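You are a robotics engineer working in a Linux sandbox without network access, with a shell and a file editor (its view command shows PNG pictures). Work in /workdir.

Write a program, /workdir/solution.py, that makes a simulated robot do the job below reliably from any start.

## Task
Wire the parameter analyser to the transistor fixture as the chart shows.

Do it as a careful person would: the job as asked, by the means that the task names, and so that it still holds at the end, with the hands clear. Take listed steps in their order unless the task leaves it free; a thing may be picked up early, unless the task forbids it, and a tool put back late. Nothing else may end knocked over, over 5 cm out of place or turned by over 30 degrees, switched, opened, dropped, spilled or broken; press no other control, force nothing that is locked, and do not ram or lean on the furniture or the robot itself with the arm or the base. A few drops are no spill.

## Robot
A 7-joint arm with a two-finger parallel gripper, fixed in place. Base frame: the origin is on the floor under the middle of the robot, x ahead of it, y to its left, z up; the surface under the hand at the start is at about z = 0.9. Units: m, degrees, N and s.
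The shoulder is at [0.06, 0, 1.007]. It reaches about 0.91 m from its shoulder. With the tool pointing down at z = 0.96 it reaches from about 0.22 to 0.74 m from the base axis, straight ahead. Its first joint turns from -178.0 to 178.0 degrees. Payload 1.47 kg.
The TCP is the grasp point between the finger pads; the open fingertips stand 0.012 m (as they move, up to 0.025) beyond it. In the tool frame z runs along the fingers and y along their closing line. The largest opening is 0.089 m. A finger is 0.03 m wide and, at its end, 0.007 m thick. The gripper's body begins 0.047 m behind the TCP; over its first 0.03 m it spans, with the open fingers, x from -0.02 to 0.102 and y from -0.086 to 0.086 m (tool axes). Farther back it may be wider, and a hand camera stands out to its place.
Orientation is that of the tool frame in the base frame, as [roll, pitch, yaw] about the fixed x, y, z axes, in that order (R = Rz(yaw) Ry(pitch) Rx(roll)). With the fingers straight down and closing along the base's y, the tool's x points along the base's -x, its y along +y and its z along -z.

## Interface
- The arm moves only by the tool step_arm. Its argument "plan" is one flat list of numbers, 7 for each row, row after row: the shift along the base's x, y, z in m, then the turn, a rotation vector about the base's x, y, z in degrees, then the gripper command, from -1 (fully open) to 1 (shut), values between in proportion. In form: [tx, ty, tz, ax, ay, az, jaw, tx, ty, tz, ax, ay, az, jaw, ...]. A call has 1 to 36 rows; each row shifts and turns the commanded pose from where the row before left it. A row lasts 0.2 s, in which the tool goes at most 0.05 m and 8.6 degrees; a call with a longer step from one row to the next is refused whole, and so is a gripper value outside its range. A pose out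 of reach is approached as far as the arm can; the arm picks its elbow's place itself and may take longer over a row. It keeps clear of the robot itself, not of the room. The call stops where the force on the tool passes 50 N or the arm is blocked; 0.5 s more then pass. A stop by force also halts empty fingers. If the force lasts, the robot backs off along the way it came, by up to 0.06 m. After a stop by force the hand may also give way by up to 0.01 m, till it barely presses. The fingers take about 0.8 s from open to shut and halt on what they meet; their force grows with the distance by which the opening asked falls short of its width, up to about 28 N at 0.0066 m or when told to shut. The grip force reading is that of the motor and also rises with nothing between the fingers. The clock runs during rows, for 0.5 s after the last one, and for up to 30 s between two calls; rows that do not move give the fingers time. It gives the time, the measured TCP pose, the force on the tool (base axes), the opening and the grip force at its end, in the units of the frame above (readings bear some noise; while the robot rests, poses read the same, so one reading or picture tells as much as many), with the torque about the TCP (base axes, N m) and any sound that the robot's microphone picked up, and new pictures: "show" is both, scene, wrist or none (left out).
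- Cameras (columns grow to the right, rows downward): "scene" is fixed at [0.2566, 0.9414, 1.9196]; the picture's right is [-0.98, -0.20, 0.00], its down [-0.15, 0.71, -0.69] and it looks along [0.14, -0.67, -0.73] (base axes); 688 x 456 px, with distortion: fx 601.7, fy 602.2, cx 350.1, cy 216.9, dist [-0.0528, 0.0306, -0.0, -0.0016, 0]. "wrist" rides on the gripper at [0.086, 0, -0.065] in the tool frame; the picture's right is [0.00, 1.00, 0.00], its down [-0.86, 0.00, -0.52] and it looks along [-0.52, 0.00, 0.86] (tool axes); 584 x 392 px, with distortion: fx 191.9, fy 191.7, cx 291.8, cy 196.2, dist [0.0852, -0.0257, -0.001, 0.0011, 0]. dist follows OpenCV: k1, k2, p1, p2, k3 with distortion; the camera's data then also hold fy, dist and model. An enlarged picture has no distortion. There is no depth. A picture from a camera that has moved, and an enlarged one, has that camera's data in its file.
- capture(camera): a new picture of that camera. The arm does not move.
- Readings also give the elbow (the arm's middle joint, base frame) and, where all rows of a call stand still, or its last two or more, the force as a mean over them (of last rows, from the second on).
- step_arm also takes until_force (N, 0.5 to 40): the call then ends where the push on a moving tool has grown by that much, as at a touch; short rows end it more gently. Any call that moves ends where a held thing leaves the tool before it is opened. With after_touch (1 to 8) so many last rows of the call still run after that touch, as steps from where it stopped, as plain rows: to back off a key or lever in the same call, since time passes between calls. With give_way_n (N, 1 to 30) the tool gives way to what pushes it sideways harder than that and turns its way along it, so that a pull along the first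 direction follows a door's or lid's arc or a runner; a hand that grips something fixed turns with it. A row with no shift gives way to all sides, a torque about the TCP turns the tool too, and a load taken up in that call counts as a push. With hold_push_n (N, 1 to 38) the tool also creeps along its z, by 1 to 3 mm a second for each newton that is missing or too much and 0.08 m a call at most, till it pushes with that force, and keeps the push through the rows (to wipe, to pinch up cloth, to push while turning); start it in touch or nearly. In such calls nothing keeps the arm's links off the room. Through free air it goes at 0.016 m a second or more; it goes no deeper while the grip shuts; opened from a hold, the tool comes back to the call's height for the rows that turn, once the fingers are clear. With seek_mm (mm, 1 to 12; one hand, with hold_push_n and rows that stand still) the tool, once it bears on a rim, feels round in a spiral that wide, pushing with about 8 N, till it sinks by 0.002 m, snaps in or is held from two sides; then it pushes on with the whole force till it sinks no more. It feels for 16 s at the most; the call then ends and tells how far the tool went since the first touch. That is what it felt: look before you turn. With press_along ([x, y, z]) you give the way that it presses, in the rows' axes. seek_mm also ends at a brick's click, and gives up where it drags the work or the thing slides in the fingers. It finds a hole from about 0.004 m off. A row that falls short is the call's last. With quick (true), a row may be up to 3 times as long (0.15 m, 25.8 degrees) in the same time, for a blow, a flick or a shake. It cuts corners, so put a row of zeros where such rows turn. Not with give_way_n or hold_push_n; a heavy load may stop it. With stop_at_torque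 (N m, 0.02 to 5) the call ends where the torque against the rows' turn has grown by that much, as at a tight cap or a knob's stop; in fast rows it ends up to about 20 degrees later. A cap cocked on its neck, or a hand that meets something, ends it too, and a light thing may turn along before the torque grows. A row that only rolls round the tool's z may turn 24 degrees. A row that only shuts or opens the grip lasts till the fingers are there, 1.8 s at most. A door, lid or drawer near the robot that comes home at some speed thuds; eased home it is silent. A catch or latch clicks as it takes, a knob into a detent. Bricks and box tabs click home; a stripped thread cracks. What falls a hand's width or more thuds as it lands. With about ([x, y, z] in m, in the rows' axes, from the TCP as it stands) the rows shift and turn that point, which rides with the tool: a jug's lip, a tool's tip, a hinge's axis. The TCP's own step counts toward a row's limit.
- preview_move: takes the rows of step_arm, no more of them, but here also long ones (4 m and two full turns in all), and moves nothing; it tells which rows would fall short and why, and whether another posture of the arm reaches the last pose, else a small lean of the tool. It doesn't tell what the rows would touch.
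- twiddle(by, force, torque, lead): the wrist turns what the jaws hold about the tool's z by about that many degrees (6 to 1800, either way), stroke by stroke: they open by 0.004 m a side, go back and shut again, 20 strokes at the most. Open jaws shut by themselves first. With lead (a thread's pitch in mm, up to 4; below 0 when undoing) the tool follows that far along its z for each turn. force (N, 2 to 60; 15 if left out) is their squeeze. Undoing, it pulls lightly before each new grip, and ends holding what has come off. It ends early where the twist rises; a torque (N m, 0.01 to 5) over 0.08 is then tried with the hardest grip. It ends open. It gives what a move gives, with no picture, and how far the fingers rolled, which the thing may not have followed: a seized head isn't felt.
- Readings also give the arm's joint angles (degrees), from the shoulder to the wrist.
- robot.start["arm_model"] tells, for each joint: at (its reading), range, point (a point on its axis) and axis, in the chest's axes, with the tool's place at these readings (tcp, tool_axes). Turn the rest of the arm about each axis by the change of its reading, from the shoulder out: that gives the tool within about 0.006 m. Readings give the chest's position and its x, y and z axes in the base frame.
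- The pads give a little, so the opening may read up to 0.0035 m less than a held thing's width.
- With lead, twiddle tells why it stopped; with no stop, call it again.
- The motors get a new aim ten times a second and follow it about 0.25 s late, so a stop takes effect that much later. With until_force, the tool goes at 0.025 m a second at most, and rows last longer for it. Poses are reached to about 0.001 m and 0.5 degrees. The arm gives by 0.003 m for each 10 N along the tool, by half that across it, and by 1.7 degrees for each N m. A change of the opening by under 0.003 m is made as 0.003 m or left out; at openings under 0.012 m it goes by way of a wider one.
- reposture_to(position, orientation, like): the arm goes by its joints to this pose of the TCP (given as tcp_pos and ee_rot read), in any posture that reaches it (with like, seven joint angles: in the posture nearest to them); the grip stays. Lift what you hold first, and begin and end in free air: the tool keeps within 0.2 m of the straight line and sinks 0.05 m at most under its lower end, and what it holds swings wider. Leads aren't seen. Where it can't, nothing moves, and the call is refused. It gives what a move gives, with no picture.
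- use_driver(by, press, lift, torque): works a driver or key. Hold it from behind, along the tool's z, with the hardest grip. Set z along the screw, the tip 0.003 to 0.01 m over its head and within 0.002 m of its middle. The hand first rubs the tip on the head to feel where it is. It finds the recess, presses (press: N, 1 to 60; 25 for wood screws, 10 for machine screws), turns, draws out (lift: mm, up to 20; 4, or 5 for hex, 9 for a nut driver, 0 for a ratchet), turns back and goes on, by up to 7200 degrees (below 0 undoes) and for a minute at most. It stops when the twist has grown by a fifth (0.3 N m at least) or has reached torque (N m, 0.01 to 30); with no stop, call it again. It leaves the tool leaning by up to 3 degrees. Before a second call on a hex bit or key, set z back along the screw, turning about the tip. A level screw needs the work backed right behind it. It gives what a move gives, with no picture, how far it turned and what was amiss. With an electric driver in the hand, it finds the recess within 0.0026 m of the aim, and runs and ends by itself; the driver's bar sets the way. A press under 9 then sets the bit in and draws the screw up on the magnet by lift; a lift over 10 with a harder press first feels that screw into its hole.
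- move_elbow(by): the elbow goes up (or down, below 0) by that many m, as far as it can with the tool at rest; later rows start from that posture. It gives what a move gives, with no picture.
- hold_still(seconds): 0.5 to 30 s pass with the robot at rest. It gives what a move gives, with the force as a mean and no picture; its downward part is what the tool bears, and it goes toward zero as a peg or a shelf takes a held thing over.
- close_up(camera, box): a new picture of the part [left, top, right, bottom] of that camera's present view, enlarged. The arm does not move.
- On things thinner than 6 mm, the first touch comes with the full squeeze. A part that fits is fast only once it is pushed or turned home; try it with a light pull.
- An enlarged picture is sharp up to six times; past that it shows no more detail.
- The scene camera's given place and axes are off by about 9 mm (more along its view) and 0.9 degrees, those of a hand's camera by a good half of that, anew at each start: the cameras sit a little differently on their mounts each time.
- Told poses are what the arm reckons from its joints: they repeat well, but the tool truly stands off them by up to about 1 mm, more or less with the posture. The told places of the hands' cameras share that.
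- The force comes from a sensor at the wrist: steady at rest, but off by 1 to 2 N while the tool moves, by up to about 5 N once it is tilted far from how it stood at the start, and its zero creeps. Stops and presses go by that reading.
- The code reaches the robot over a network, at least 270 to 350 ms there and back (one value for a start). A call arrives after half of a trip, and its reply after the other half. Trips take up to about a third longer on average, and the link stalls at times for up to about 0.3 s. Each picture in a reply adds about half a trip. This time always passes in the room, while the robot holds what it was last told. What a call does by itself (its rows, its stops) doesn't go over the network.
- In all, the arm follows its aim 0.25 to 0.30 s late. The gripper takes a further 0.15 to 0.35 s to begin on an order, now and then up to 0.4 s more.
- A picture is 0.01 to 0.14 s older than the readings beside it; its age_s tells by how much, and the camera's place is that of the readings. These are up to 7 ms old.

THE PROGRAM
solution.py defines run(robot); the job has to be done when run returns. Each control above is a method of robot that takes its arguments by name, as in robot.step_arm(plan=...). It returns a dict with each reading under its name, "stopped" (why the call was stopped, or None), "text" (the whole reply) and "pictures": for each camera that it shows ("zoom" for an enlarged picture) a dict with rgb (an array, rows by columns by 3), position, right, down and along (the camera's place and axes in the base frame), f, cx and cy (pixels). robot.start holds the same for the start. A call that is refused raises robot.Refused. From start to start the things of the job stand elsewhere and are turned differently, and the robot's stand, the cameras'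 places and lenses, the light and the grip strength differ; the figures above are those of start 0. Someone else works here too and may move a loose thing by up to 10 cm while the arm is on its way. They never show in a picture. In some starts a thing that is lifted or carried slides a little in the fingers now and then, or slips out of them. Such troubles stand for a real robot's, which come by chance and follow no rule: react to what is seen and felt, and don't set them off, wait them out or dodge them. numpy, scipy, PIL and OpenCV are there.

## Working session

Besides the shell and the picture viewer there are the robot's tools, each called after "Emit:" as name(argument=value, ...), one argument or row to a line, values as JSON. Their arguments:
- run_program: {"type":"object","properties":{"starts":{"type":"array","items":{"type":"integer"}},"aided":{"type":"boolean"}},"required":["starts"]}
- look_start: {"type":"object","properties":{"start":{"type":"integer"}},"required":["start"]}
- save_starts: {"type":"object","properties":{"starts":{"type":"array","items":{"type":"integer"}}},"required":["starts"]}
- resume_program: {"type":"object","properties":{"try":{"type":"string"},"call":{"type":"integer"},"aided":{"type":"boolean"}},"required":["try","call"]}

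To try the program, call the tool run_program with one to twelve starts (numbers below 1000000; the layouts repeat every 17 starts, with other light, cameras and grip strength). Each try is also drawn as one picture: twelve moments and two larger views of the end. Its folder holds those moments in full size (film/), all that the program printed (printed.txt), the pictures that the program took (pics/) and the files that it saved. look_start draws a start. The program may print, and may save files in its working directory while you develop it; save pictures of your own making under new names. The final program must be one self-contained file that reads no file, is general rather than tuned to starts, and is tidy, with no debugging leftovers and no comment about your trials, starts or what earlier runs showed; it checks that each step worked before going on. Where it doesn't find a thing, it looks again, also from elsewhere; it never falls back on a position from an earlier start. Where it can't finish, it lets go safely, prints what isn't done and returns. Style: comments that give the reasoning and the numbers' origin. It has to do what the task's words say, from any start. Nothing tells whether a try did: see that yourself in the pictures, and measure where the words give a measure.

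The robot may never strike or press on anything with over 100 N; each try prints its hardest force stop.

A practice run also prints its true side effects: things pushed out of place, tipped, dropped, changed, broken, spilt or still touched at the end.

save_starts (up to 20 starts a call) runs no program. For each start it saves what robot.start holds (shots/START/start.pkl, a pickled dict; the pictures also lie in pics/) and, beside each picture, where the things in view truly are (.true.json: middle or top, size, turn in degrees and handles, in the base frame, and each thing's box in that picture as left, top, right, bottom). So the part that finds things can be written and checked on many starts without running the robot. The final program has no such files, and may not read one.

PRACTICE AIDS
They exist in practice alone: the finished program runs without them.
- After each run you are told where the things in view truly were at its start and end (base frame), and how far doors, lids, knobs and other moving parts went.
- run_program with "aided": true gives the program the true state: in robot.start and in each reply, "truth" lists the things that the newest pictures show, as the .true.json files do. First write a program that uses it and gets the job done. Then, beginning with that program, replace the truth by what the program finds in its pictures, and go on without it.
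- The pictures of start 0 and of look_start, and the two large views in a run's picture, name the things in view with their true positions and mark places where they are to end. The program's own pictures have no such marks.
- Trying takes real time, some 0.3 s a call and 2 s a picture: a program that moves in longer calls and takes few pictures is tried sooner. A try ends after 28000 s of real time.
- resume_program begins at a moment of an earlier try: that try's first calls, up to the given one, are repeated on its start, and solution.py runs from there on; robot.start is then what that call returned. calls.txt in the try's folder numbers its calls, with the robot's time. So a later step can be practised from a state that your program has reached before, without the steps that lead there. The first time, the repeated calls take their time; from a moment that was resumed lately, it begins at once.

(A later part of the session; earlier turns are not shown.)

```bash
cd /workdir && cat src/e_plugs.py src/i_chart.py src/j_main.py
```

```text
# ---------------------------------------------------------------- finding plugs

# A plug along its pin, from its middle: the relief's end, the body's two ends, the pin's tip.
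RELIEF_END, BODY_REAR, BODY_FRONT, PIN_TIP = -0.026, -0.0155, 0.0135, 0.028
PLUG_WIDTH, CORD_WIDTH = 0.013, 0.0036
# Hues (degrees) of the insulation, with the grey table as white, and how far each may stray.
HUES = {"red": (2, 13), "orange": (25, 13), "yellow": (52, 16), "green": (137, 35), "blue": (212, 25)}
COLOURS = (*HUES, "black", "white")


class Plug:
    """A plug that lies flat: its middle, the azimuth of its pin, and how well it matched."""

    def __init__(self, colour, centre, azimuth, score):
        self.colour, self.centre, self.azimuth, self.score = colour, centre, azimuth, score

    def point(self, along):
        return self.centre + along * heading(self.azimuth)

    def top(self):
        """Points of its upper side, for keeping the fingers off it."""
        across = heading(self.azimuth + 90) * PLUG_WIDTH / 2
        body = [self.point(along) + side * across for along in np.linspace(BODY_REAR, BODY_FRONT, 7) for side in (-1, 0, 1)]
        ends = [self.point(along) for along in (RELIEF_END, -0.021, 0.02, PIN_TIP)]
        return np.vstack([np.array(body) + UP * PLUG_WIDTH / 2, np.array(ends) + UP * 0.003])


def hue_and_chroma(tone):
    """These two stay as they are under a white highlight."""
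    x = tone[..., 0] - (tone[..., 1] + tone[..., 2]) / 2
    y = (tone[..., 1] - tone[..., 2]) * np.sqrt(3) / 2
    return np.degrees(np.arctan2(y, x)), np.hypot(x, y)


def ramp(values, zero_at, one_at):
    return np.clip((values - zero_at) / (one_at - zero_at), 0, 1)


class Patch:
    """A level patch as seen from above, pieced from views; tone is the colour over the table's."""

    def __init__(self, views, grid, hidden):
        self.grid = grid
        self.cell = float(np.linalg.norm(grid[0, 1] - grid[0, 0]))
        self.azimuth = azimuth_of(grid[0, 0] - grid[1, 0])
        self.tone = np.ones(grid.shape, np.float32)
        self.seen = np.zeros(grid.shape[:2], bool)
        for view in views:
            colours, seen = view.sample(grid)
            seen &= ~hidden(view, grid)
            if seen.sum() > 100:
                # Each picture has its own exposure. The table is most of its lighter half.
                light = colours[seen & (colours.sum(-1) >= np.median(colours[seen].sum(-1)))]
                self.tone[seen] = colours[seen] / np.percentile(light, 30, axis=0)
                self.seen |= seen
        # The table's own shading and glare: a median over 5 cm, more than any plug covers.
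        coarse = cv2.resize(self.tone, None, fx=self.cell / 0.004, fy=self.cell / 0.004, interpolation=cv2.INTER_AREA)
        coarse = cv2.medianBlur(np.uint8(np.clip(coarse * 150, 0, 255)), 13)
        self.ground = cv2.resize(np.float32(coarse) / 150, grid.shape[1::-1], interpolation=cv2.INTER_LINEAR)

    def on_bench(self, margin):
        """The cells that keep this far from the floor, which is warmer in colour than the table,
        and from large dark things. Patches under 6 cm across are leads."""
        light = self.ground.mean(-1)
        other = (self.ground[..., 0] - self.ground[..., 2] > 0.07 * light) | (light < 0.6)
        other = ndimage.minimum_filter(other, 2 * int(0.03 / self.cell) + 1)
        return ~ndimage.maximum_filter(other, 2 * int((0.03 + margin) / self.cell) + 1)

    def at(self, values, points):
        """The values of a map over this patch at these points."""
        cells = [(self.grid[0, 0] - points) @ heading(self.azimuth + way) / self.cell for way in (0, 90)]
        return ndimage.map_coordinates(np.float32(values), np.reshape(cells, (2, -1)), order=1,
                                       mode="nearest").reshape(np.shape(points)[:-1])

    def paint(self, colour):
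        """How much each cell has this colour: 1 on a lead, 0 on the table."""
        tone = cv2.GaussianBlur(self.tone, (0, 0), max(0.0005 / self.cell, 0.5))
        hue, chroma = hue_and_chroma(tone)
        saturation = chroma / tone.max(-1).clip(0.45)
        grey = ramp(saturation, 0.3, 0.18)
        if colour in HUES:
            middle, spread = HUES[colour]
            amount = ramp(np.abs(wrap(hue - middle)), spread, 0.6 * spread) * ramp(saturation, 0.15, 0.38)
        elif colour == "black":
            # Black gives 0.3 of the table's light and a shadow 0.6; from afar, blur lightens a cord.
            dark = 0.55 if self.cell > 0.001 else 0.38
            amount = grey * ramp(tone.mean(-1) / self.ground.mean(-1).clip(0.6), dark + 0.23, dark)
        else:
            # White is only a seventh lighter than the table and a little warmer; the shadow
            # round it counts against the surroundings and so helps.
            step = tone - self.ground
            amount = grey * np.clip((step.mean(-1) + step[..., 0] - step[..., 2] - 0.04) / 0.18, -0.1, 1)
        return np.float32(amount * self.seen)

    def anything(self):
        """How much each cell is covered by a lead of whatever colour."""
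        return np.max([self.paint(colour) for colour in COLOURS], axis=0)

    def foreign(self, colour):
        """The points that are covered by leads of other colours."""
        own = ndimage.maximum_filter(self.paint(colour) > 0.2, 2 * int(0.001 / self.cell) + 1)
        return self.grid[(self.anything() > 0.7) & ~own]

    def shows_pin(self, plug):
        """Whether a thin line stands out ahead of a plug; shadows and glare have none."""
        profile = self.at(self.tone.mean(-1), level_grid(plug.point(0.021), plug.azimuth, 0.005, 0.007, 0.0005)).mean(0)
        return np.abs(2 * profile[8:-8] - profile[5:-11] - profile[11:-5]).max() > 0.1


def plug_filter(cell, angle, blur):
    """Weights that sum to about 1 on a plug's paint; angle is the pin's, from the patch's top."""
    reach = int(0.044 / cell)
    down, right = cell * np.mgrid[-reach:reach + 1, -reach:reach + 1]
    c, s = np.cos(np.radians(angle)), np.sin(np.radians(angle))
    along, aside = -down * c - right * s, np.abs(down * s - right * c)
    half = PLUG_WIDTH / 2

    def zone(rear, front, inner, outer):
        inside = np.minimum(np.minimum(along - rear, front - along), np.minimum(aside - inner, outer - aside))
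        weights = np.clip(inside / cell + 0.5, 0, 1)
        return weights / weights.sum()

    body = zone(BODY_REAR, BODY_FRONT, -1, half) * 0.75
    # The relief and the cord share the body's colour and the pin doesn't: that tells the ends apart.
    cord = zone(RELIEF_END - 0.012, BODY_REAR, -1, 0.0025) * 0.25
    flanks = zone(BODY_REAR, BODY_FRONT, half + blur, half + blur + 0.004) * 0.7
    nose = zone(BODY_FRONT + blur, BODY_FRONT + blur + 0.008, -1, half) * 0.25
    shoulders = zone(BODY_REAR - blur - 0.008, BODY_REAR - blur, 0.0045, half + 0.003) * 0.2
    return np.float32(body + cord - flanks - nose - shoulders)


def find_plugs(patch, colour, blur, least=0.42):
    """The plugs of this colour in a patch, best first. blur is the doubt about their outline."""
    paint = patch.paint(colour)
    best, angles = np.full(paint.shape, -1.0), np.zeros(paint.shape)
    for angle in range(0, 360, 10):
        score = cv2.filter2D(paint, -1, plug_filter(patch.cell, angle, blur), borderType=cv2.BORDER_CONSTANT)
        angles[score > best] = angle
        best = np.maximum(best, score)
    # A real plug lies on the light table, unlike a key of the keyboard.
    best *= ramp(patch.ground.mean(-1), 0.5, 0.65)
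    # It also has a cord, unlike a stripe of floor tape. Gaps where other cords cross are bridged.
    pieces, _ = ndimage.label(ndimage.maximum_filter(paint > 0.3, 2 * int(0.003 / patch.cell) + 1), np.ones((3, 3)))
    tops = np.argwhere((best == ndimage.maximum_filter(best, int(0.025 / patch.cell))) & (best > least))
    plugs = []
    margin, slack = int(0.044 / patch.cell), int(np.ceil(0.003 / patch.cell))
    padded = np.pad(paint, margin + slack)
    for row, column in tops:
        window = padded[row:row + 2 * (margin + slack) + 1, column:column + 2 * (margin + slack) + 1]
        fits = [(peak(cv2.matchTemplate(window, plug_filter(patch.cell, angle, blur), cv2.TM_CCORR)), angle)
                for angle in angles[row, column] + np.arange(-9, 9.1, 1.5)]
        (down, right, _), angle = max(fits, key=lambda fit: fit[0][2])
        centre = grid_point(patch.grid, row + down - slack, column + right - slack)
        extent = np.linalg.norm(patch.grid[pieces == pieces[row, column]] - centre, axis=1).max()
        score = best[row, column] * (1.0 if extent > 0.05 else 0.8)
        plugs.append(Plug(colour, centre, wrap(patch.azimuth + angle), float(score)))
    return sorted(plugs, key=lambda plug: -plug.score)


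def find_cord(patch, colour):
    """Points on the middle line of this colour's cord where it runs fairly straight, and its azimuths."""
    paint = patch.paint(colour)
    half_width = cv2.distanceTransform(np.uint8(paint > 0.45), cv2.DIST_L2, 5) * patch.cell
    smooth = cv2.GaussianBlur(paint, (0, 0), 0.001 / patch.cell)
    # Squared, the gradients on a cord's two flanks agree; their mean gives its direction.
    square = (cv2.Sobel(smooth, -1, 1, 0) + 1j * cv2.Sobel(smooth, -1, 0, 1)) ** 2
    mean = ndimage.gaussian_filter(square, 0.006 / patch.cell)
    straight = np.abs(mean) > 0.8 * ndimage.gaussian_filter(np.abs(square), 0.006 / patch.cell)
    widest = ndimage.maximum_filter(half_width, 2 * int(0.003 / patch.cell) + 1)
    middle = straight & (half_width > 0.001) & (half_width > widest - 0.5 * patch.cell) & (widest < 0.0032)
    # Short pieces are glints or grain.
    pieces, count = ndimage.label(ndimage.maximum_filter(middle, 2 * int(0.003 / patch.cell) + 1), np.ones((3, 3)))
    spans = [0.0] + [np.hypot(a.stop - a.start, b.stop - b.start) * patch.cell for a, b in ndimage.find_objects(pieces)]
    middle &= np.array(spans)[pieces] > 0.03
    return patch.grid[middle], patch.azimuth - np.degrees(np.angle(mean[middle])) / 2


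# ---------------------------------------------------------------- reading the chart

# The chart stands about this far behind the sockets and leans back by this many degrees. That
# only serves to see it roughly square; its colour bars then give its exact lie.
CHART_BACK, CHART_LEAN, CHART_CELL = 0.19, 10, 0.001
# Its print, in lengths of a colour bar: the rows' pitch, and how far from a bar's left end the
# analyser's and the fixture's socket are named.
ROW_PITCH = 0.22
NAME_COLUMNS = ((-0.66, -0.03), (1.03, 1.40))


def find_bars(colours, seen):
    """Left and right end (column, row) of each hue's bar in an upright picture of the chart."""
    colours = cv2.GaussianBlur(colours, (0, 0), 1.0)
    # The paper is the lightest colourless thing about.
    darkest = colours.min(-1) * seen
    tone = colours / np.median(colours[darkest >= np.percentile(darkest, 92)], axis=0)
    hue, chroma = hue_and_chroma(tone)
    nearest = np.argmin([np.abs(wrap(hue - middle)) for middle, _ in HUES.values()], axis=0)
    bars = {}
    for number, colour in enumerate(HUES):
        # Closing along the bar bridges the word that is printed on it.
        paint = np.uint8(seen & (nearest == number) & (chroma > 0.2) & (chroma > 0.35 * tone.max(-1)))
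        paint = cv2.morphologyEx(paint, cv2.MORPH_CLOSE, np.ones((1, 55)))
        for outline in cv2.findContours(paint, cv2.RETR_EXTERNAL, cv2.CHAIN_APPROX_SIMPLE)[0]:
            middle, size, angle = cv2.minAreaRect(outline)
            length, height = max(size), min(size)
            half = length / 2 * heading(angle if size[0] > size[1] else angle + 90)[:2]
            # A bar is about 15 cm long and a ninth as high.
            if (0.1 < length * CHART_CELL < 0.22 and 6 * height < length < 14 * height
                    and cv2.contourArea(outline) > 0.6 * length * height and abs(half[0]) > 0.45 * length):
                bars[colour] = np.array([middle - half, middle + half])[::1 if half[0] > 0 else -1]
    return bars


def chart_layout(view, plane):
    """Each hue's row, counted from the topmost, and a map from (bar lengths, rows) to points; or None."""
    bars = find_bars(*view.sample(plane))
    if len(bars) < len(HUES):
        return None
    colours = sorted(bars, key=lambda colour: bars[colour][:, 1].mean())
    ends = np.array([bars[colour] for colour in colours])
    gaps = np.diff(ends[..., 1].mean(1)) / (ROW_PITCH * np.linalg.norm(ends[:, 1] - ends[:, 0], axis=1).mean())
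    rows = np.r_[0, np.cumsum(np.rint(gaps))].astype(int)
    homography, _ = cv2.findHomography(np.float64([(end, row) for row in rows for end in (0, 1)]), ends.reshape(-1, 2))
    if homography is None:
        return None

    def points(across, down):
        cells = cv2.perspectiveTransform(np.stack(np.meshgrid(np.float64(across), np.float64(down)), -1), homography)
        return grid_point(plane, cells[..., 1:], cells[..., :1])

    return dict(zip(rows, colours)), points


def word_in(ink):
    """The word in the middle of a patch (ink is bright), cut to its outline and brought to one size."""
    ink = cv2.GaussianBlur(ink - np.median(ink), (0, 0), 0.8)
    height, width = ink.shape
    pieces, _ = ndimage.label(ink > 0.5 * np.percentile(ink[height // 4:-height // 4, width // 4:-width // 4], 97))
    # Neighbouring words and the paper's edge run out of the patch, and grain is small.
    letters = np.array([(rows.start, columns.start, rows.stop, columns.stop) for rows, columns in ndimage.find_objects(pieces)
                        if 0 < rows.start < rows.stop - 0.15 * height and rows.stop < height
                        and 0 < columns.start and columns.stop < width])
    if not len(letters):
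        return np.zeros((24, 48), np.float32)
    (top, left), (bottom, right) = letters[:, :2].min(0), letters[:, 2:].max(0)
    return cv2.GaussianBlur(cv2.resize(ink[top:bottom, left:right], (48, 24)), (0, 0), 1.0)


def socket_names(box):
    """Pictures of the names that are printed in front of a box's sockets."""
    ink = box.grey(box.portrait) * (-1 if box.name == "analyser" else 1)
    back, left = np.moveaxis(box.local(box.top_grid(box.pose, 0.0, PORTRAIT_CELL))[..., :2], -1, 0)
    band = ink[(back[:, 0] < -0.012) & (back[:, 0] > -0.046)]
    return [word_in(band[:, np.abs(left[0] - (SOCKETS // 2 - index) * PITCH) < 0.021]) for index in range(SOCKETS)]


def chart_in(view, plane, boxes):
    """(colour, analyser's socket, fixture's socket) for each row; None unless all of it reads clearly."""
    layout = chart_layout(view, plane)
    if not layout:
        return None
    hues, points = layout
    # The black and the white row may lie above, between or below the others.
    for first in range(max(hues) - SOCKETS + 1, 1):
        rows, sockets = range(first, first + SOCKETS), []
        for box, (start, stop) in zip(boxes, NAME_COLUMNS):
            # Chart and boxes share their type, so the names are matched as pictures.
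            words = [word_in(-view.sample(points(np.arange(start, stop, 0.004), row + np.linspace(-0.8, 0.8, 88)))[0].mean(-1))
                     for row in rows]
            names = socket_names(box)
            scores = np.array([[correlate(word, name)[0, 0] * bool(name.any()) for name in names] for word in words])
            log('chart', box.name, scores.argmax(1), scores.max(1).round(2), (scores.max(1) - np.sort(scores)[:, -2]).round(2))
            if scores.max(1).min() > 0.6 and len(set(scores.argmax(1))) == SOCKETS:
                sockets.append(scores.argmax(1).tolist())
        plain = sorted(set(rows) - set(hues), key=lambda row: view.sample(points([0.1, 0.15, 0.85, 0.9], [row]))[0].mean())
        if len(sockets) == 2 and len(plain) == 2:
            colours = {**hues, plain[0]: "black", plain[1]: "white"}
            return list(zip([colours[row] for row in rows], *sockets))
    return None


def read_chart(bench):
    """Look at the chart, from several places if need be, until it reads clearly."""
    arm, middle = bench.arm, sum(box.centre for box in bench.boxes) / 2
    slope = turn(bench.left, CHART_LEAN) @ UP
    plane = (middle + bench.ahead * CHART_BACK + slope * np.arange(0.36, -0.1, -CHART_CELL)[:, None, None]
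             + bench.left * np.arange(0.5, -0.5, -CHART_CELL)[:, None])
    for near, aside in product((0.13, 0.2, 0.08), (0.0, 0.14, -0.14)):
        # The hand can't lean much further without twisting the arm; the wide lens still takes the chart in.
        arm.move(camera_pose(middle - bench.ahead * near + bench.left * aside + UP * (0.32 + 0.4 * near), bench.azimuth, 28))
        layout = chart_layout(arm.look(), plane)
        if layout:
            hues, points = layout
            close = arm.look_at(points([NAME_COLUMNS[0][0], NAME_COLUMNS[1][1]], [max(hues) - SOCKETS, SOCKETS]))
            chart = chart_in(close, plane, bench.boxes)
            if chart:
                return chart
    raise Trouble("the chart could not be read")


# ---------------------------------------------------------------- the job

def wire_as_charted(worker):
    """Do the job; gives the connections (colour, box, socket) that are still open."""
    worker.survey()
    chart = read_chart(worker)
    log('CHART', chart)
    ends = [(colour, box, index) for colour, *sockets in chart for box, index in zip(worker.boxes, sockets)]
    caught = worker.free_leads(ends)
    for _ in range(3):
        worker.wire(worker.in_order([end for end in ends if end[0] not in caught]))
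        worker.overlook()
        for box in worker.boxes:
            for index in worker.inspect(box):
                del box.plugged[index]
        still_open = [(colour, box, index) for colour, box, index in ends if index not in box.plugged]
        if all(colour in caught for colour, _, _ in still_open):
            break
    return still_open


def run(robot):
    worker = Freer(Arm(robot))
    try:
        missing = [f"the {colour} lead is not in the {box.name}'s socket {index + 1} from the left"
                   for colour, box, index in wire_as_charted(worker)]
    except (Trouble, robot.Refused) as trouble:
        missing = [f"the wiring is unfinished, because {trouble}"]
    worker.withdraw()
    worker.go_over()
    print("Not done: " + "; ".join(missing) if missing else "All seven leads are wired as the chart shows.")
```

```bash
cd /workdir && cat src/f_handle.py
```

```text
# ---------------------------------------------------------------- handling leads on the table

# The hand takes a lying plug leaning this far toward its pin. Turned by a right angle, it then
# leans 40 degrees the other way with the pin down, and the cord leaves freely beside the fingers.
PICK_TILT = 50
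# The finger corner that is lowest in that lean, and the place along the plug where it goes.
FINGER_CORNER, CORNER_ALONG = np.array([-0.015, 0.0, 0.024]), -0.010
# What the opening reads with a plug gripped squarely, with one gripped anyhow, and with a cord.
SQUARE_HOLD, ANY_HOLD, CORD_HOLD = (0.0115, 0.0142), (0.010, 0.03), (0.0012, 0.0045)
# A free lead drags with under 1 N and the reading strays by 2 N; a box turns from 6 N on.
MOST_PULL = 4.5
# Upward, a cord may be pulled harder: it takes 17 N to lift a box's edge and 14 N to unplug a plug.
MOST_LIFT = 11
# A plug nearer than this to the line of the boxes' faces may have its cord under their edge.
TUCKED = 0.04
# How far a plug can lie from the socket of its other end with some slack left in the 0.6 m cord.
TETHER = 0.48


class Grasp:
    """A way to take what lies at a point of the table: the hand leans by tilt toward the azimuth,
    is rolled about that direction, and sets its lowest corner down this far along from the point."""

    def __init__(self, point, azimuth, tilt=PICK_TILT, roll=0, opening=0.022, along=CORNER_ALONG):
        self.point, self.azimuth, self.tilt, self.roll = point, azimuth, tilt, roll
        self.opening, self.along = opening, along

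    def pose(self, height=0.0, point=None, swing=0.0):
        """The tool's pose at this height over the grasp, or over another point and swung round."""
        way = heading(self.azimuth + swing)
        axes = turn(way, self.roll) @ lean(self.azimuth + swing, self.tilt)
        # Rolled, one finger's outer edge meets the table first.
        height += (self.opening / 2 + 0.007) * abs(np.sin(np.radians(self.roll)))
        return (self.point if point is None else point) + self.along * way + UP * height - axes @ FINGER_CORNER, axes

    def meets(self, points, margin=0.0015):
        """Which of these points lie in the fingers or between them."""
        place, axes = self.pose()
        x, y, z = np.abs((points - place) @ axes[:, 0]), np.abs((points - place) @ axes[:, 1]), (points - place) @ axes[:, 2]
        return np.any([(x < wide + margin) & (y < outer + margin) & (z < end + margin)
                       for _, wide, _, outer, _, end in hand_blocks(self.opening)[:2]], axis=0)


class Handler(Bench):
    """Finds leads on the table, takes them up and lays them down. side is +1 for left, -1 for right."""

    def __init__(self, arm):
        super().__init__(arm)
        self.map = None
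        # What the last close look showed of the other leads: their plugs, and points of their cords.
        self.plugs_near, self.cords_near = [], np.zeros((0, 3))
        self.tried_places = []

    def on_table(self, point):
        return np.r_[point[:2], self.table]

    def room(self, points):
        """Level distance from the nearer box."""
        return np.min([box.outside(points) for box in self.boxes], axis=0)

    def in_front(self, points):
        """Distance in front of the line of the nearer box's face."""
        analyser, fixture = self.boxes
        return -BOX_FRONT - np.where(analyser.outside(points) < fixture.outside(points),
                                     analyser.local(points)[..., 0], fixture.local(points)[..., 0])

    def beyond(self, points):
        """Distance outward from the boxes' outer sides, below 0 within their span."""
        analyser, fixture = self.boxes
        return np.maximum(analyser.local(points)[..., 1], -fixture.local(points)[..., 1]) - BOX_HALF_WIDTH

    def seated_ends(self, colour):
        return [(box, index) for box in self.boxes for index, plugged in box.plugged.items() if plugged == colour]

    def tries(self, point, within=0.015):
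        """How often a lead has been taken at this point; if it lies there still, another way is due."""
        return sum(np.linalg.norm((point - place)[:2]) < within for place in self.tried_places)

    def clearance(self, pose, opening):
        """How far the hand in this pose keeps from the boxes and the plugs that stand in them."""
        points = pose[0] + np.vstack([block_points(block, 0.01) for block in hand_blocks(opening)]) @ pose[1].T
        gaps = []
        for box in self.boxes:
            over = box.local(points)[:, 2]
            gaps.append(np.maximum(box.outside(points), over).min())
            for index in box.plugged:
                aside = np.linalg.norm((points - box.socket(index))[:, :2], axis=1)
                gaps.append(np.maximum(aside - 0.009, over - STANDING_HEIGHT).min())
        return min(gaps)

    def can_go(self, *poses):
        return self.chain.strain(self.arm.joints, poses, self.table) < 1

    def stage(self, *poses):
        """Take, high over the bench, the posture from which these poses go best; True if there is one."""
        start = self.high_pose(azimuth_of(poses[0][1][:, 0]))
        strain, joints = self.chain.best_posture([start, *poses], self.table)
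        log('strain', strain)
        return strain < 1 and self.arm.reposture(*start, joints)

    def withdraw(self):
        """Let go and lift the hand clear of everything."""
        arm = self.arm
        if arm.opening == 0.0:
            arm.grip(arm.width + 0.011)
        arm.shift(UP * max(self.table + 0.24 - arm.place[2], 0.0))

    def persist(self, step, attempts):
        """Repeat a step until it goes through; True if it did."""
        for _ in range(attempts):
            try:
                step()
                return True
            except Trouble as trouble:
                log('TROUBLE', trouble)
                self.withdraw()
        return False

    # -------- looking

    def overlook(self, aside=0.0):
        """From above: check the boxes, and map the table with a sharper picture of each half."""
        self.arm.opening = 0.012
        self.go_over()
        self.arm.move(self.high_pose(self.azimuth, aside))
        view = self.arm.look()
        if self.follow_boxes(view):
            self.arm.move(self.high_pose(self.azimuth, aside))
            view = self.arm.look()
        level = UP * (self.table + PLUG_WIDTH / 2)
        halves = [self.arm.look_at([self.ahead * ahead + self.left * left * side + level
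                                    for ahead in (0.26, 0.68) for left in (-0.03, 0.57)]) for side in (1, -1)]
        self.map = Patch([view, *halves], level_grid(self.ahead * 0.5 + level, self.azimuth, 0.32, 0.62, 0.0015), self.hidden)

    def mapped_plugs(self, colour):
        """What the map shows of this colour's plugs in front of the boxes or beside them, best first."""
        # A stretch of cord scores about 0.5, tape on the floor up to 0.65, and a plug over 0.7.
        least = np.where(self.map.on_bench(0.01), 0.5, 0.68)
        return [plug for plug in find_plugs(self.map, colour, 0.002, 0.5)
                if plug.score > self.map.at(least, plug.centre) and self.room(plug.centre) < 0.45
                and self.in_front(plug.centre) > -(BOX_FRONT + BOX_BACK) * (self.beyond(plug.centre) > 0)]

    def look_down(self, point, azimuth, half, then=()):
        """The table round a point from close above, in a posture that suits the poses to come; or None."""
        point = self.on_table(point) + UP * 0.008
        for toward, tilt, after in ((azimuth, 0, then), (azimuth, 0, ()), (self.azimuth, 0, ()), (self.azimuth, 25, ())):
            # The fingertips show just below the picture's middle, so the aim is a little short.
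            aim = point - 0.012 * heading(toward)
            pose = camera_pose(aim - max(0.21, 2.2 * half) * lean(toward, tilt)[:, 2], toward, tilt)
            if self.clearance(pose, 0.012) > 0.015 and self.stage(pose, *after) and self.arm.move(pose):
                grid = level_grid(point, toward, half, 1.45 * half, half / 120)
                view = self.arm.look_at(grid[::len(grid) - 1, ::grid.shape[1] - 1])
                self.arm.take_reading(view)
                return Patch([view], grid, self.hidden)
        return None

    def plugs_in(self, patch, colour):
        """The plugs of this colour in a close look; black and white ones must show their pin."""
        plugs = [plug for plug in find_plugs(patch, colour, 0.0007, 0.6 if colour in HUES else 0.5)
                 if colour in HUES or patch.shows_pin(plug)]
        # A plug's relief and cord, with their shadow, can pass for a second plug that points backward.
        return [plug for rank, plug in enumerate(plugs)
                if all(np.linalg.norm(plug.centre - better.point(-0.03)) > 0.025 for better in plugs[:rank])]

    def is_tucked(self, plug):
        return self.in_front(plug.centre) < TUCKED and self.tries(plug.centre) < 3

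    def locate(self, colour, side, then):
        """A lying plug of this colour, seen from close by, or None. A tucked one comes first, since
        pulling at its other end would jam it against a box; then the one on this side."""
        def merit(plug):
            return min(plug.score, 0.75) + 0.15 * side * (plug.centre @ self.left) + 0.2 * self.is_tucked(plug) * (plug.score > 0.6)

        for aside in (0.0, 0.2 * side, -0.2 * side):
            self.overlook(aside)
            plugs = self.mapped_plugs(colour)
            log('rough', [(p.centre, round(p.azimuth, 1), round(p.score, 2)) for p in plugs[:4]])
            for rough in sorted(plugs, key=merit, reverse=True)[:3]:
                patch = self.look_down(rough.centre, rough.azimuth, 0.06, then(rough))
                found = [plug for plug in (self.plugs_in(patch, colour) if patch else [])
                         if np.linalg.norm(plug.centre - rough.centre) < 0.035]
                log('close', [(p.centre, round(p.azimuth, 1), round(p.score, 2)) for p in found[:2]])
                if found:
                    self.plugs_near = [plug for other in COLOURS for plug in self.plugs_in(patch, other)
                                       if np.linalg.norm(plug.centre - found[0].centre) > 0.008]
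                    self.cords_near = patch.foreign(colour)
                    log('others', [(p.colour, p.centre, round(p.azimuth, 1), round(p.score, 2)) for p in self.plugs_near])
                    return found[0]
                self.withdraw()
        return None

    # -------- taking

    def feasible(self, grasp, then=()):
        tops = [np.c_[plug.top()[:, :2], np.minimum(plug.top()[:, 2], self.table + PLUG_WIDTH)] for plug in self.plugs_near]
        return (self.clearance(grasp.pose(), grasp.opening) > 0.005 and not any(grasp.meets(top).any() for top in tops)
                and self.can_go(grasp.pose(0.07), grasp.pose(), *then))

    def crowding(self, grasp):
        """About how many millimetres of other leads' cords lie under the fingertips or between them."""
        points = self.cords_near * [1, 1, 0] + UP * (self.table + CORD_WIDTH)
        return len(np.unique(np.rint(points[grasp.meets(points)] * 1000), axis=0)) / (CORD_WIDTH * 1000)

    def plug_grasps(self, plug, firm):
        """Grasps of a plug, best first. One that lies skew to the fingers squares itself as they shut.
        A firm grasp is good for plugging in; the others hold less, but do to move the plug."""
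        skews = (0, 10, -10, 20, -20, 30, -30)
        choices = (product([0], [PICK_TILT], [0], skews) if firm
                   else product((0, 180), (PICK_TILT, 30, 15, 0), (0, 10, -10, 15, -15, 20, -20), skews))
        for flip, tilt, roll, skew in sorted(choices, key=lambda c: c[0] / 180 - c[1] / 60 + abs(c[2]) / 4 + abs(c[3]) / 10):
            for opening in (0.022, 0.019):
                yield Grasp(self.on_table(plug.centre), plug.azimuth + flip + skew, tilt, roll, opening + 0.0004 * abs(skew))

    def cord_grasp(self, colour, near, apart=0.0):
        """A pinch of this colour's cord as near to a point as there is room, but this far from it."""
        self.go_over()
        patch = self.look_down(near, self.azimuth, 0.11)
        if not patch:
            raise Trouble(f"the {colour} cord is out of reach")
        self.plugs_near, self.cords_near = [], patch.foreign(colour)
        choices = []
        for point, azimuth in list(zip(*find_cord(patch, colour)))[::6]:
            distance = np.linalg.norm((point - near)[:2])
            for flip in (0, 180) if distance > apart and self.room(point) > 0.02 else ():
                grasp = Grasp(self.on_table(point), azimuth + flip, 0, 0, 0.013, FINGER_CORNER[0])
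                # Another cord under the fingertips would hold them off the table.
                choices.append((distance + 0.01 * min(self.crowding(grasp), 12) + 0.1 * self.tries(point)
                                + abs(wrap(grasp.azimuth - self.azimuth)) * 1e-4, grasp))
        for cost, grasp in sorted(choices, key=lambda choice: choice[0]):
            if self.feasible(grasp):
                log('cord grasp', grasp.point, grasp.azimuth, 'cost', cost, len(choices))
                return grasp
        raise Trouble(f"there is no room to pinch the {colour} cord")

    def take(self, grasp, hold):
        """Feel for the table, shut the fingers and check the opening; gives the view at that moment."""
        arm = self.arm
        log('take', grasp.point, 'az', round(grasp.azimuth), 'tilt', grasp.tilt, 'roll', grasp.roll, 'open', grasp.opening, 'crowding', round(self.crowding(grasp), 1))
        self.tried_places.append(grasp.point)
        arm.opening = grasp.opening
        if arm.move(grasp.pose(0.07), grasp.pose(0.022)):
            arm.move(grasp.pose(-0.005), step=0.003, until_force=3)
        landed = (arm.tcp - grasp.pose()[0])[2]
        log('landed', round(landed * 1000, 1))
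        # On a neighbouring cord the fingers still reach the plug; on a plug they don't.
        if landed < 0.007:
            # A cord that lies close beside the plug would come along, so the fingers shut above it.
            low = landed < 0.003 and hold is not CORD_HOLD
            over_cord = low and self.crowding(grasp) > 3
            arm.shift(UP * (0.0007 + CORD_WIDTH * over_cord))
            arm.grip(0.0, show="wrist")
            if arm.width > hold[1] and low and not over_cord:
                arm.grip(grasp.opening)
                arm.shift(UP * CORD_WIDTH)
                arm.grip(0.0, show="wrist")
            log('width', arm.width)
            if hold[0] < arm.width < hold[1]:
                return View(arm.reply["pictures"]["wrist"], arm.mount)
        raise Trouble("the fingers did not get hold of the lead")

    def carry(self, *poses, step=0.025, **options):
        """Move with a lead in the fingers; True if nothing stopped the arm."""
        arrived = self.arm.move(*poses, step=step, **options)
        if self.arm.width < CORD_HOLD[0]:
            raise Trouble("the lead slipped out")
        return arrived

    def draw(self, *poses, limit=MOST_PULL):
        """Carry a lead that may catch on something; False if it did, and then the pull is eased."""
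        start = self.arm.place
        if self.carry(*poses, step=0.02, until_force=limit):
            return True
        log('caught', self.arm.force, self.arm.tcp)
        back = (start - self.arm.place) * [1, 1, limit > MOST_PULL]
        self.arm.shift(back * 0.01 / max(np.linalg.norm(back), 0.01))
        return False

    def lay_down(self, grasp, point, swing=0.0):
        """Set the held lead down at a point, or short of it where its cord comes taut."""
        self.draw(grasp.pose(0.03, point, swing))
        self.arm.shift(UP * (grasp.pose(-0.003)[0] - self.arm.place)[2], step=0.004, until_force=2.5)
        self.withdraw()

    # -------- making room

    def free_place(self, plug, azimuth):
        """The least cluttered place nearby for a plug that is to lie at this azimuth."""
        grid, cell = self.map.grid, self.map.cell
        down, right = cell * np.mgrid[-30:31, -30:31]
        c, s = np.cos(np.radians(azimuth - self.map.azimuth)), np.sin(np.radians(azimuth - self.map.azimuth))
        window = np.float32((np.abs(down * c + right * s) < 0.035) & (np.abs(down * s - right * c) < 0.02))
        cover = np.maximum(self.map.anything(), 0.3 * ~self.map.seen)
        clutter = cv2.filter2D(np.float32(cover), -1, window / window.sum())
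        way = (grid - plug.centre) * [1, 1, 0]
        distance = np.linalg.norm(way, axis=-1)
        # The hand needs 9 cm in front of the boxes.
        allowed = self.map.on_bench(0.06) & (distance > 0.04) & (self.in_front(grid) > 0.09) & (self.in_front(grid) < 0.24)
        allowed &= self.beyond(grid) < max(self.beyond(plug.centre), 0.04)
        for box, index in self.seated_ends(plug.colour):
            allowed &= np.linalg.norm((grid - box.socket(index))[..., :2], axis=-1) < TETHER
        # Pushed backward, the cord would buckle and tip the plug.
        cost = 3 * clutter + distance + 1.5 * np.maximum(-way @ heading(azimuth), 0) + 10 * ~allowed
        return self.on_table(grid[np.unravel_index(np.argmin(cost), cost.shape)])

    def peel(self, grasp, plug):
        """Peel a held lead out from under a box's front edge. Rising by as much as it goes along the
        cord, the hand stands right over the pinch whenever the cord comes taut; so the box stays."""
        along = -self.left * np.sign(heading(plug.azimuth) @ self.left)
        start = grasp.point - self.ahead * max(0.035 - self.in_front(grasp.point), 0.0)
        # A box is 0.3 m wide.
        for length in (0.33, 0.27, 0.2):
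            path = [grasp.pose(0.03 + rise, start + rise * (along - self.ahead / 4)) for rise in (0.02, length)]
            if self.can_go(*path):
                log('peel', length)
                self.draw(*path, limit=MOST_LIFT)
                return

    def relocate(self, plug):
        """Move a plug to where the hand can take it firmly: by its body, or else by its cord."""
        # It lies best along the bench, pointing away from where the rest of its lead is.
        seated = [box for box, _ in self.seated_ends(plug.colour)]
        side = (1 if seated[0] is self.boxes[1] else -1) if seated else np.sign(wrap(plug.azimuth - self.azimuth))
        error = wrap(self.azimuth + 90 * side - plug.azimuth)
        swing = np.clip(error - np.clip(error, -15, 15), -75, 75)
        place = self.free_place(plug, plug.azimuth + swing)
        log('relocate to', place, 'swing', swing, 'failures', self.tries(plug.centre))
        for grasp in self.plug_grasps(plug, False) if self.tries(plug.centre) % 3 < 2 else ():
            if self.feasible(grasp, [grasp.pose(0.03, place, swing)]):
                self.take(grasp, ANY_HOLD)
                break
        else:
            self.withdraw()
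            self.tried_places.append(plug.centre)
            grasp = self.cord_grasp(plug.colour, plug.point(-0.02), 0.035)
            self.take(grasp, CORD_HOLD)
            # Near its plug the cord is stiff enough to take the plug along.
            place, swing = self.on_table(grasp.point + place - plug.centre), 0.0
        # Straight out from the boxes first, so as not to cut a corner.
        out = grasp.point - self.ahead * max(0.06 - self.in_front(grasp.point), 0.0)
        if not self.draw(grasp.pose(0.006), grasp.pose(0.02, out), grasp.pose(0.03, place, swing)):
            self.peel(grasp, plug)
        self.lay_down(grasp, place, swing)

    def haul(self, colour):
        """Draw a lead into the open by its cord, when its plug is hidden, lies on a box or hangs off the table."""
        anchors = [box.socket(index) for box, index in self.seated_ends(colour)] or [box.centre for box in self.boxes]
        goal = self.on_table(np.mean(anchors, axis=0) - self.ahead * (BOX_FRONT + 0.17))
        points = find_cord(self.map, colour)[0]
        points = points[(self.in_front(points) > 0.05) & (self.map.at(self.map.on_bench(0.04), points) > 0.5)]
        if not len(points):
            raise Trouble(f"the {colour} lead was not found")
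        # What is farthest from the goal is nearest to the loose end. Places that led to nothing are passed over.
        merits = [min(np.linalg.norm(point - goal), TETHER) - self.tries(point, 0.05) for point in points]
        self.tried_places.append(points[np.argmax(merits)])
        grasp = self.cord_grasp(colour, self.tried_places[-1])
        self.take(grasp, CORD_HOLD)
        # Held high, the cord draws its plug over whatever else stands on the box.
        self.draw(grasp.pose(0.04), grasp.pose(0.14, (grasp.point + goal) / 2), grasp.pose(0.1, goal))
        self.lay_down(grasp, goal)
```

```bash
cd /workdir && cat src/g_wire.py src/h_free.py
```

```text
# ---------------------------------------------------------------- plugging in

# Where the pin's tip stands in the tool frame after a firm grasp, and how deep it goes when seated.
USUAL_TIP, SEATED_DEPTH = np.array([0.0125, 0.0, 0.0495]), 0.0135
# A plug that runs true clicks home at 10 to 19 N. From about 34 N it slides in the fingers, and the
# bent arm would drive them onto the box; so a plug that resists is gripped anew, not forced.
PUSH_LIMITS = (19, 22, 26)
# The arm yields about half a millimetre for each newton; a little less is safe to correct by.
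YIELD = np.array([0.00025, 0.00025, 0.00045])


class Wirer(Handler):
    """Takes plugs to their sockets."""

    def route(self, box, index, azimuth, tip):
        """Poses that bring a plug, taken at this azimuth, from the front to just over its socket."""
        # Twenty degrees off square keep the last joint off its stop.
        axes = lean(box.azimuth + (160 if wrap(azimuth - self.azimuth) > 0 else -160), PICK_TILT - 90)
        over = box.socket(index) - axes @ tip
        return [(over + UP * 0.07 - heading(box.azimuth) * 0.12, axes), (over + UP * 0.07, axes), (over + UP * 0.014, axes)]

    def push(self, zero, limit, top):
        """Push the held plug down step by step; top is the hand's height with the pin on the box's top.
        Gives 'seated', 'stuck' or 'missed'."""
        arm = self.arm
        square = arm.axes
        arm.shift(-UP * 0.022, step=0.003, until_force=2.5)
        record, rocked = [], False
        for _ in range(18):
            if not rocked and (arm.force - zero)[2] > 13:
                # A pin that is a little askew binds; rocking it round lets it find its line.
                rocked, pivot = True, arm.place + arm.axes @ USUAL_TIP + UP * 0.006
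                tilts = [turn(heading(way), 2.0) for way in range(0, 361, 45)] + [np.eye(3)]
                arm.move(*[(pivot + tilt @ (arm.place - pivot), tilt @ arm.axes) for tilt in tilts], step=0.001)
                record.append('R')
            else:
                # The arm bends under the push. Following the side force and undoing the turn keep the pin square.
                bent = Rotation.from_matrix(square @ arm.tool_axes.T).as_rotvec(degrees=True)
                arm.send([np.r_[(arm.force - zero) * YIELD * [1, 1, 0] - UP * 0.0025, 0.8 * bent]])
            force, depth = (arm.force - zero)[2], top - arm.tcp[2]
            record.append(f"{depth * 1000:.1f}:{force:.0f}({np.hypot(*(arm.force - zero)[:2]):.0f})")
            # In its socket the pin goes 4 mm deep at once, and 8 mm by about 10 N.
            missed = force > (8 if depth < 0.0025 else 15) and depth < 0.006
            if "snap" in arm.heard or missed or force > limit or depth > SEATED_DEPTH + 0.006 or arm.width < SQUARE_HOLD[0]:
                break
        # Take the strain out of the arm, short of pulling at the plug.
        for _ in range(2):
            arm.move((arm.place + (arm.force - zero - UP * 2) * YIELD, square), step=0.01)
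        result = "seated" if "snap" in arm.heard else "missed" if missed else "stuck"
        log('push', result, *record)
        return result

    def seat(self, tip, box, index):
        """Get the plug that is held over a socket into it: 'seated', or what went wrong."""
        arm, axes, back = self.arm, self.arm.axes, heading(box.azimuth)
        # Between the pads the plug can be out of place only along the hand.
        along = np.cross(axes[:, 1], UP)
        along *= np.sign(along @ back)
        zero, arm.heard = arm.force, ""

        def pin_at(offset, height):
            return box.socket(index) + offset + UP * height - axes @ tip, axes

        def lift(height):
            self.carry((np.r_[arm.place[:2], pin_at(0.0, height)[0][2]], axes), step=0.005)

        def go_exactly(pose):
            arm.take_reading(arm.look())
            arm.move(pose, step=0.005)

        # A touch on the top tells how far the pin reaches; a plug that has slid far is taken anew.
        self.carry(pin_at(back * 0.018, 0.009))
        arm.move(pin_at(back * 0.018, -0.008), step=0.002, until_force=3)
        longer = (arm.tcp - pin_at(back * 0.018, 0.0)[0])[2]
        log('touch', round(longer * 1000, 1))
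        if not -0.005 < longer < 0.007:
            return "it sits badly in the fingers"
        tip = tip - UP @ axes * longer
        for sweep in (0.0, -0.04, 0.022):
            if sweep:
                # A cord across the socket keeps the plug from seating; the pin brushes it aside.
                lift(0.01)
                self.carry(*[pin_at(-back * np.sign(sweep) * 0.018, height) for height in (0.01, 0.0015)], step=0.005)
                self.carry(pin_at(back * sweep, 0.0015), step=0.005, until_force=3)
                log('swept', sweep)
            # The socket draws in a pin from 2 mm off, so these steps leave no gap.
            for offset in (0, 0.003, -0.003, 0.006, -0.006, 0.009, -0.009):
                lift(0.006)
                self.carry(pin_at(along * offset, 0.006), step=0.01)
                go_exactly(pin_at(along * offset, 0.006))
                result = self.push(zero, PUSH_LIMITS[0], pin_at(0.0, 0.0)[0][2])
                if result != "missed":
                    break
            for limit in PUSH_LIMITS[1:]:
                if result == "stuck" and arm.width > SQUARE_HOLD[0]:
                    # Let go, the plug stands up straight in its socket, about 10 mm deep.
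                    arm.grip(0.021)
                    tip = USUAL_TIP
                    go_exactly(pin_at(0.0, -0.0095))
                    arm.grip(0.0)
                    result = self.push(zero, limit, pin_at(0.0, 0.0)[0][2])
            if result != "stuck":
                break
        return result

    def insert(self, grasp, tip, box, index):
        """Seat the held plug in its socket and leave it there; if it won't go, lay it back."""
        arm = self.arm
        front, high, over = self.route(box, index, grasp.azimuth, tip)
        axes, result = over[1], "the lead is caught"
        if self.draw(grasp.pose(0.04), front) and arm.width < SQUARE_HOLD[1]:
            if self.draw(high, over):
                result = self.seat(tip, box, index)
            if result == "seated":
                arm.grip(0.024)
                arm.move((arm.place - axes[:, 2] * 0.05, axes), (arm.place - axes[:, 2] * 0.11 + UP * 0.09, axes))
                return
            self.carry((np.r_[arm.place[:2], high[0][2]], axes), step=0.01)
            self.draw(front)
        self.lay_down(grasp, grasp.point)
        raise Trouble(f"the plug did not go into the {box.name}: {result}")

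    def connect(self, colour, box, index):
        """One attempt to get one of this lead's plugs into a socket, or at least nearer to that."""
        def onward(grasp):
            return [grasp.pose(0.04), *self.route(box, index, grasp.azimuth, USUAL_TIP)]

        def foreseen(plug):
            grasp = next(self.plug_grasps(plug, True))
            return [grasp.pose(), *onward(grasp)]

        plug = self.locate(colour, 1 if box is self.boxes[0] else -1, foreseen)
        if not plug:
            return self.haul(colour)
        ready = not (self.is_tucked(plug) or self.tries(plug.centre) % 4)
        grasp = next((grasp for grasp in self.plug_grasps(plug, True) if ready and self.feasible(grasp, onward(grasp))), None)
        if not grasp:
            return self.relocate(plug)
        view = self.take(grasp, SQUARE_HOLD)
        tip = grasp.point + PIN_TIP * heading(grasp.azimuth) + UP * PLUG_WIDTH / 2
        tip = (tip - view.tcp) @ view.tool_axes * [1, 0, 1]
        log('tip', tip * 1000)
        self.insert(grasp, tip, box, index)
        box.plugged[index] = colour

    def wire(self, ends):
        """Make these connections (colour, box, socket) in turn; one that keeps resisting is left open."""
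        for colour, box, index in ends:
            for _ in range(8):
                if index not in box.plugged:
                    log('=====', colour, box.name, index)
                    self.persist(lambda: self.connect(colour, box, index), 1)

    def in_order(self, ends):
        """The connections lead by lead, from the boxes outward, so that no loose lead gets buried."""
        self.overlook()
        plugs = {colour: self.mapped_plugs(colour)[:2] for colour in COLOURS}

        def rank(end):
            colour, box, index = end
            places = np.array([plug.centre for plug in plugs[colour]] or [np.zeros(3)])
            # The end goes first that drags the other plug the least.
            return (not self.seated_ends(colour), self.in_front(places).mean(), colour,
                    np.linalg.norm(places - box.socket(index), axis=1).max())

        return sorted(ends, key=rank)

    def stands(self, view, box, index, colour):
        """Whether a view from the front shows a plug of this colour upright in a socket."""
        ahead, left = heading(box.azimuth), heading(box.azimuth + 90)
        face = (box.socket(index) - ahead * PLUG_WIDTH / 2 + UP * np.linspace(0.003, 0.026, 24)[:, None, None]
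                + left * np.linspace(-0.004, 0.004, 9)[:, None])
        table = level_grid(self.on_table(box.point(-BOX_FRONT - 0.025, 0.0)), box.azimuth, 0.02, BOX_HALF_WIDTH, 0.004)
        tone = view.sample(face)[0] / np.median(view.sample(table)[0], axis=(0, 1))
        hue, chroma = hue_and_chroma(tone)
        coloured = chroma > 0.3 * tone.max(-1).clip(0.45)
        if colour in HUES:
            right = coloured & (np.abs(wrap(hue - HUES[colour][0])) < HUES[colour][1])
        else:
            right = ~coloured & ((tone.mean(-1) < 0.55) if colour == "black" else (tone.mean(-1) > 0.9))
        bare = spot_socket(view, box.socket(index), 0.002)[1]
        log('stands', box.name, index, colour, round(right.mean(), 2), round(bare, 2), np.median(tone, axis=(0, 1)))
        # A box's top can pass for white or blue, but then its socket shows too.
        return right.mean() > 0.4 and bare < 0.85

    def inspect(self, box):
        """The sockets in which the plug is no longer seen; cords may hide one, so look from three sides."""
        doubtful = dict(box.plugged)
        self.go_over()
        for aside in (0.0, 0.1, -0.1):
            if doubtful:
                self.arm.move(camera_pose(box.point(-0.22, aside) + UP * 0.24, box.azimuth, 28))
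                view = self.arm.look_at(np.vstack([box.corners(), self.on_table(box.point(-BOX_FRONT - 0.05, 0.0))]))
                doubtful = {index: colour for index, colour in doubtful.items() if not self.stands(view, box, index, colour)}
        return list(doubtful)


# ---------------------------------------------------------------- a cord that is caught under a box

# The boxes stand on four low feet, this far in from the corners. A cord that runs behind a front
# foot can't be drawn out, since its plug is thicker than the gap under the box. So the box is
# tipped on its rear feet and slid back until its front feet have stepped over the cord.
FOOT_INSET = 0.02
FOOT_ASIDE = BOX_HALF_WIDTH - FOOT_INSET
WHEELBASE = BOX_BACK - FOOT_INSET
# Tipped by this many degrees, a box rests on its rear edge too. Then it slides without jerks.
STEP_TILT = 15
# The handle is a plug in the middle socket, held high on its body at this place between the pads.
HANDLE_HEIGHT, HANDLE_PAD = 0.023, np.array([0.0, 0.0, 0.012])
# Lift alone would take about what a seated plug holds, 14 N. So the pads face nearly fore and aft,
# and add a tipping moment by turning ahead of the box by the plug's play in its socket (degrees).
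HANDLE_SWING, HANDLE_LEAN, HANDLE_PLAY = 60, 30, 6
# A box of 34 N slides under 20 N; much more means that it has met something.
MOST_DRAG = 30


class Freer(Wirer):
    """Frees a lead that is caught under a box."""

    def plugs_beside(self, box, side):
        """The plugs on the table at this side of a box, best first."""
        self.go_over()
        patch = self.look_down(box.point(-0.03, side * (BOX_HALF_WIDTH + 0.05)), self.azimuth, 0.11)
        plugs = [plug for colour in COLOURS for plug in find_plugs(patch, colour, 0.001, 0.55)] if patch else []
        log('beside', [(p.colour, box.local(p.centre)[:2], round(p.azimuth, 1), round(p.score, 2)) for p in plugs])
        return sorted(plugs, key=lambda plug: -plug.score)

    def caught_plug(self, box, side):
        """A plug at this side of a box whose cord runs under the box, or None."""
        for plug in self.plugs_beside(box, side):
            if (box.local(plug.centre)[0] > -BOX_FRONT and box.outside(plug.centre) > 0.012
                    and min(box.outside(plug.point(along)) for along in (-0.06, -0.1, -0.14)) < -0.005):
                return plug
        return None

    def track(self, box, shift):
        """Measure a box from the hand that holds it, after that has moved by this much."""
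        view = self.arm.look()
        box.pose[:3] += shift
        guess = box.pose.copy()
        # The plug swivels in its socket, so the hand doesn't know how the box has turned.
        for swing in (0, 6, -6, 12, -12):
            box.pose = guess + [0, 0, 0, swing, 0]
            sightings = [seen for seen in sightings_in(view, self.boxes, 0.008) if self.boxes[seen[1]] is box]
            if len(sightings) > 1:
                adjust(sightings, self.boxes, self.arm.mount, False)
                return
        box.pose = guess
        log('unseen')

    def slide(self, box, side, goal, tilt):
        """Slide a box to a goal pose by the plug in its middle socket, tipped by this much."""
        arm, level = self.arm, box.centre[2]
        back, left = heading(box.azimuth), heading(box.azimuth + 90)
        square = lean(box.azimuth + side * HANDLE_SWING, HANDLE_LEAN)
        across_pads = side * heading(box.azimuth + side * HANDLE_SWING)
        handle = box.centre + UP * HANDLE_HEIGHT

        def arc(angle, height):
            """How tipping moves a point at this height over the sockets."""
            lever = UP * (box.height + height) - back * WHEELBASE
            return turn(left, angle) @ lever - lever

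        def hand(point, angle=0.0, lead=0.0):
            """The tool's pose on a handle that would be at this point if the box stood flat."""
            axes = turn(left, angle) @ turn(across_pads, lead) @ square
            return point + arc(angle, HANDLE_HEIGHT) - axes @ HANDLE_PAD, axes

        def held():
            return arm.tcp + arm.tool_axes @ HANDLE_PAD

        def tipped():
            return np.degrees(max(box.centre[2] - level, 0.0) / WHEELBASE) * (tilt > 0)

        approach = [hand(handle - square[:, 2] * 0.06 + UP * 0.07), hand(handle - square[:, 2] * 0.06)]
        if not self.stage(*approach, hand(handle), hand(goal[:3] + UP * HANDLE_HEIGHT, tilt)):
            raise Trouble(f"the {box.name} is out of reach")
        arm.opening = 0.032
        if not (arm.move(*approach) and arm.move(hand(handle), step=0.005, until_force=6)):
            raise Trouble(f"the way to the {box.name} is blocked")
        zero, arm.heard = arm.force, ""
        arm.grip(0.0)
        last, aim = held(), handle.copy()
        log('handle', arm.width, (arm.force - zero).round(1))
        try:
            if not ANY_HOLD[0] < arm.width < ANY_HOLD[1]:
                raise Trouble(f"the plug in the {box.name} was not gripped")
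            if tilt:
                # The arm gives a few millimetres under the load.
                aim += back * 0.003 + UP * 0.002
                arm.move(hand(aim, 0, HANDLE_PLAY), hand(aim, tilt / 2, HANDLE_PLAY), hand(aim, tilt, HANDLE_PLAY / 2), step=0.0015)
            for _ in range(30):
                self.track(box, held() - last)
                last, load = held(), zero - arm.force
                missing = (goal[:3] - box.centre + arc(tipped(), 0.0)) * [1, 1, 0]
                log('go', 'miss', (missing[:2] * 1000).round(1), 'tipped', round(tipped(), 1), 'hand', round((last - handle)[2] * 1000, 1), 'yaw', round(box.azimuth - goal[3], 1),
                    'load', load.round(1), 'w', arm.width, arm.heard)
                if "pop" in arm.heard or np.linalg.norm(load) > MOST_DRAG:
                    raise Trouble("the plug came out" if "pop" in arm.heard else f"the {box.name} is stuck")
                if tipped() < 0.35 * tilt:
                    raise Trouble(f"the {box.name} did not tip")
                if missing @ back * np.sign((goal[:3] - handle) @ back) < 0.003:
                    return
                if tilt:
                    # On its rear feet the box steers like a trailer that is pushed by its drawbar.
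                    steer = -1.5 * WHEELBASE * np.radians(goal[3] - box.azimuth) / max(missing @ back, 0.015)
                    aim += min(missing @ back, 0.006) * (heading(box.azimuth) + heading(box.azimuth + 90) * np.clip(steer, -0.6, 0.6))
                else:
                    aim += missing * min(0.012 / np.linalg.norm(missing), 1)
                arm.move(hand(aim, tilt, HANDLE_PLAY / 2 * (tilt > 0)), step=0.003)
            raise Trouble(f"the {box.name} did not get there")
        finally:
            # However far the box has come, set it down there and take the strain out of the arm.
            angle = tipped()
            box.pose[:3] -= arc(angle, 0.0)
            aim = held() - arc(angle, HANDLE_HEIGHT)
            arm.move(hand(aim, angle / 2), hand(aim), step=0.002)
            for _ in range(3):
                log('ease', (arm.force - zero).round(1), arm.heard)
                if np.linalg.norm(arm.force - zero) > 4:
                    arm.shift((arm.force - zero) * YIELD)
            arm.grip(0.032)
            arm.move((arm.place - square[:, 2] * 0.06, square), (arm.place - square[:, 2] * 0.06 + UP * 0.08, square))
            self.overlook()
            self.measure(box, box.pose)

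    def lies_in_front(self, box, colour):
        """Whether this cord is seen to pass in front of a box's left and of its right front foot."""
        self.go_over()
        self.face(self.on_table(box.point(-BOX_FRONT, 0.0)), self.azimuth, 25, 0.3)
        grid = level_grid(self.on_table(box.point(-BOX_FRONT - 0.05, 0.0)) + UP * 0.002, box.azimuth, 0.05, BOX_HALF_WIDTH + 0.02, 0.0008)
        patch = Patch([self.arm.look_at(grid[::len(grid) - 1, ::grid.shape[1] - 1])], grid, lambda view, points: box.outside(points) < 0.001)
        found = (patch.paint(colour) > 0.4).any(axis=0)
        across = box.local(grid[0])[:, 1]
        shares = np.array([found[np.abs(across - side * FOOT_ASIDE) < 0.02].mean() for side in (1, -1)])
        log('in front', shares)
        return shares > 0.7

    def step_over(self, box, side, plug, handle):
        """Step a box back over the cord of this plug and slide it home again; True if the cord is free."""
        home = box.pose.copy()
        # A lead lies nearly straight. Each foot goes so far that its line shows in front of the box.
        near, far = box.local(np.array([plug.centre, plug.point(-0.3)]))
        line = near[0] + (np.array([FOOT_ASIDE, -FOOT_ASIDE]) - near[1]) * (far[0] - near[0]) / (far[1] - near[1])
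        steps = np.clip(line + BOX_FRONT + 0.008, 0.02, 0.09)

        def move_box(steps, tilt):
            goal = home + np.r_[heading(home[3]) * steps.mean(), np.degrees((steps[1] - steps[0]) / (2 * FOOT_ASIDE)), 0]
            log('===== slide', steps, tilt)
            self.wire([handle])
            if handle[2] in box.plugged:
                self.slide(box, side, goal, tilt)

        feet = np.array([FOOT_ASIDE, -FOOT_ASIDE])
        for _ in range(4):
            # A box that stops short may have gone far enough, so the cord decides.
            self.persist(lambda: move_box(steps, STEP_TILT), 1)
            clear = self.lies_in_front(box, plug.colour)
            if clear.all():
                break
            steps = (box.point(0.0, feet) - box.point(0.0, feet, home)) @ heading(home[3]) + np.where(clear, 0.006, 0.018)
        # On the way home the feet push the cord ahead of them; going a little too far leaves it in the open.
        for back in (-0.015, 0.015):
            self.persist(lambda: move_box(np.full(2, back), 0), 3)
        return clear.all()

    def free_leads(self, ends):
        """Free any lead that runs under a box from its outer side; gives the colours that stay caught."""
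        caught = []
        for box, side in zip(self.boxes, (1, -1)):
            plug = self.caught_plug(box, side)
            if plug and not self.step_over(box, side, plug, next(end for end in ends if end[1:] == (box, SOCKETS // 2))):
                caught.append(plug.colour)
        return caught
```

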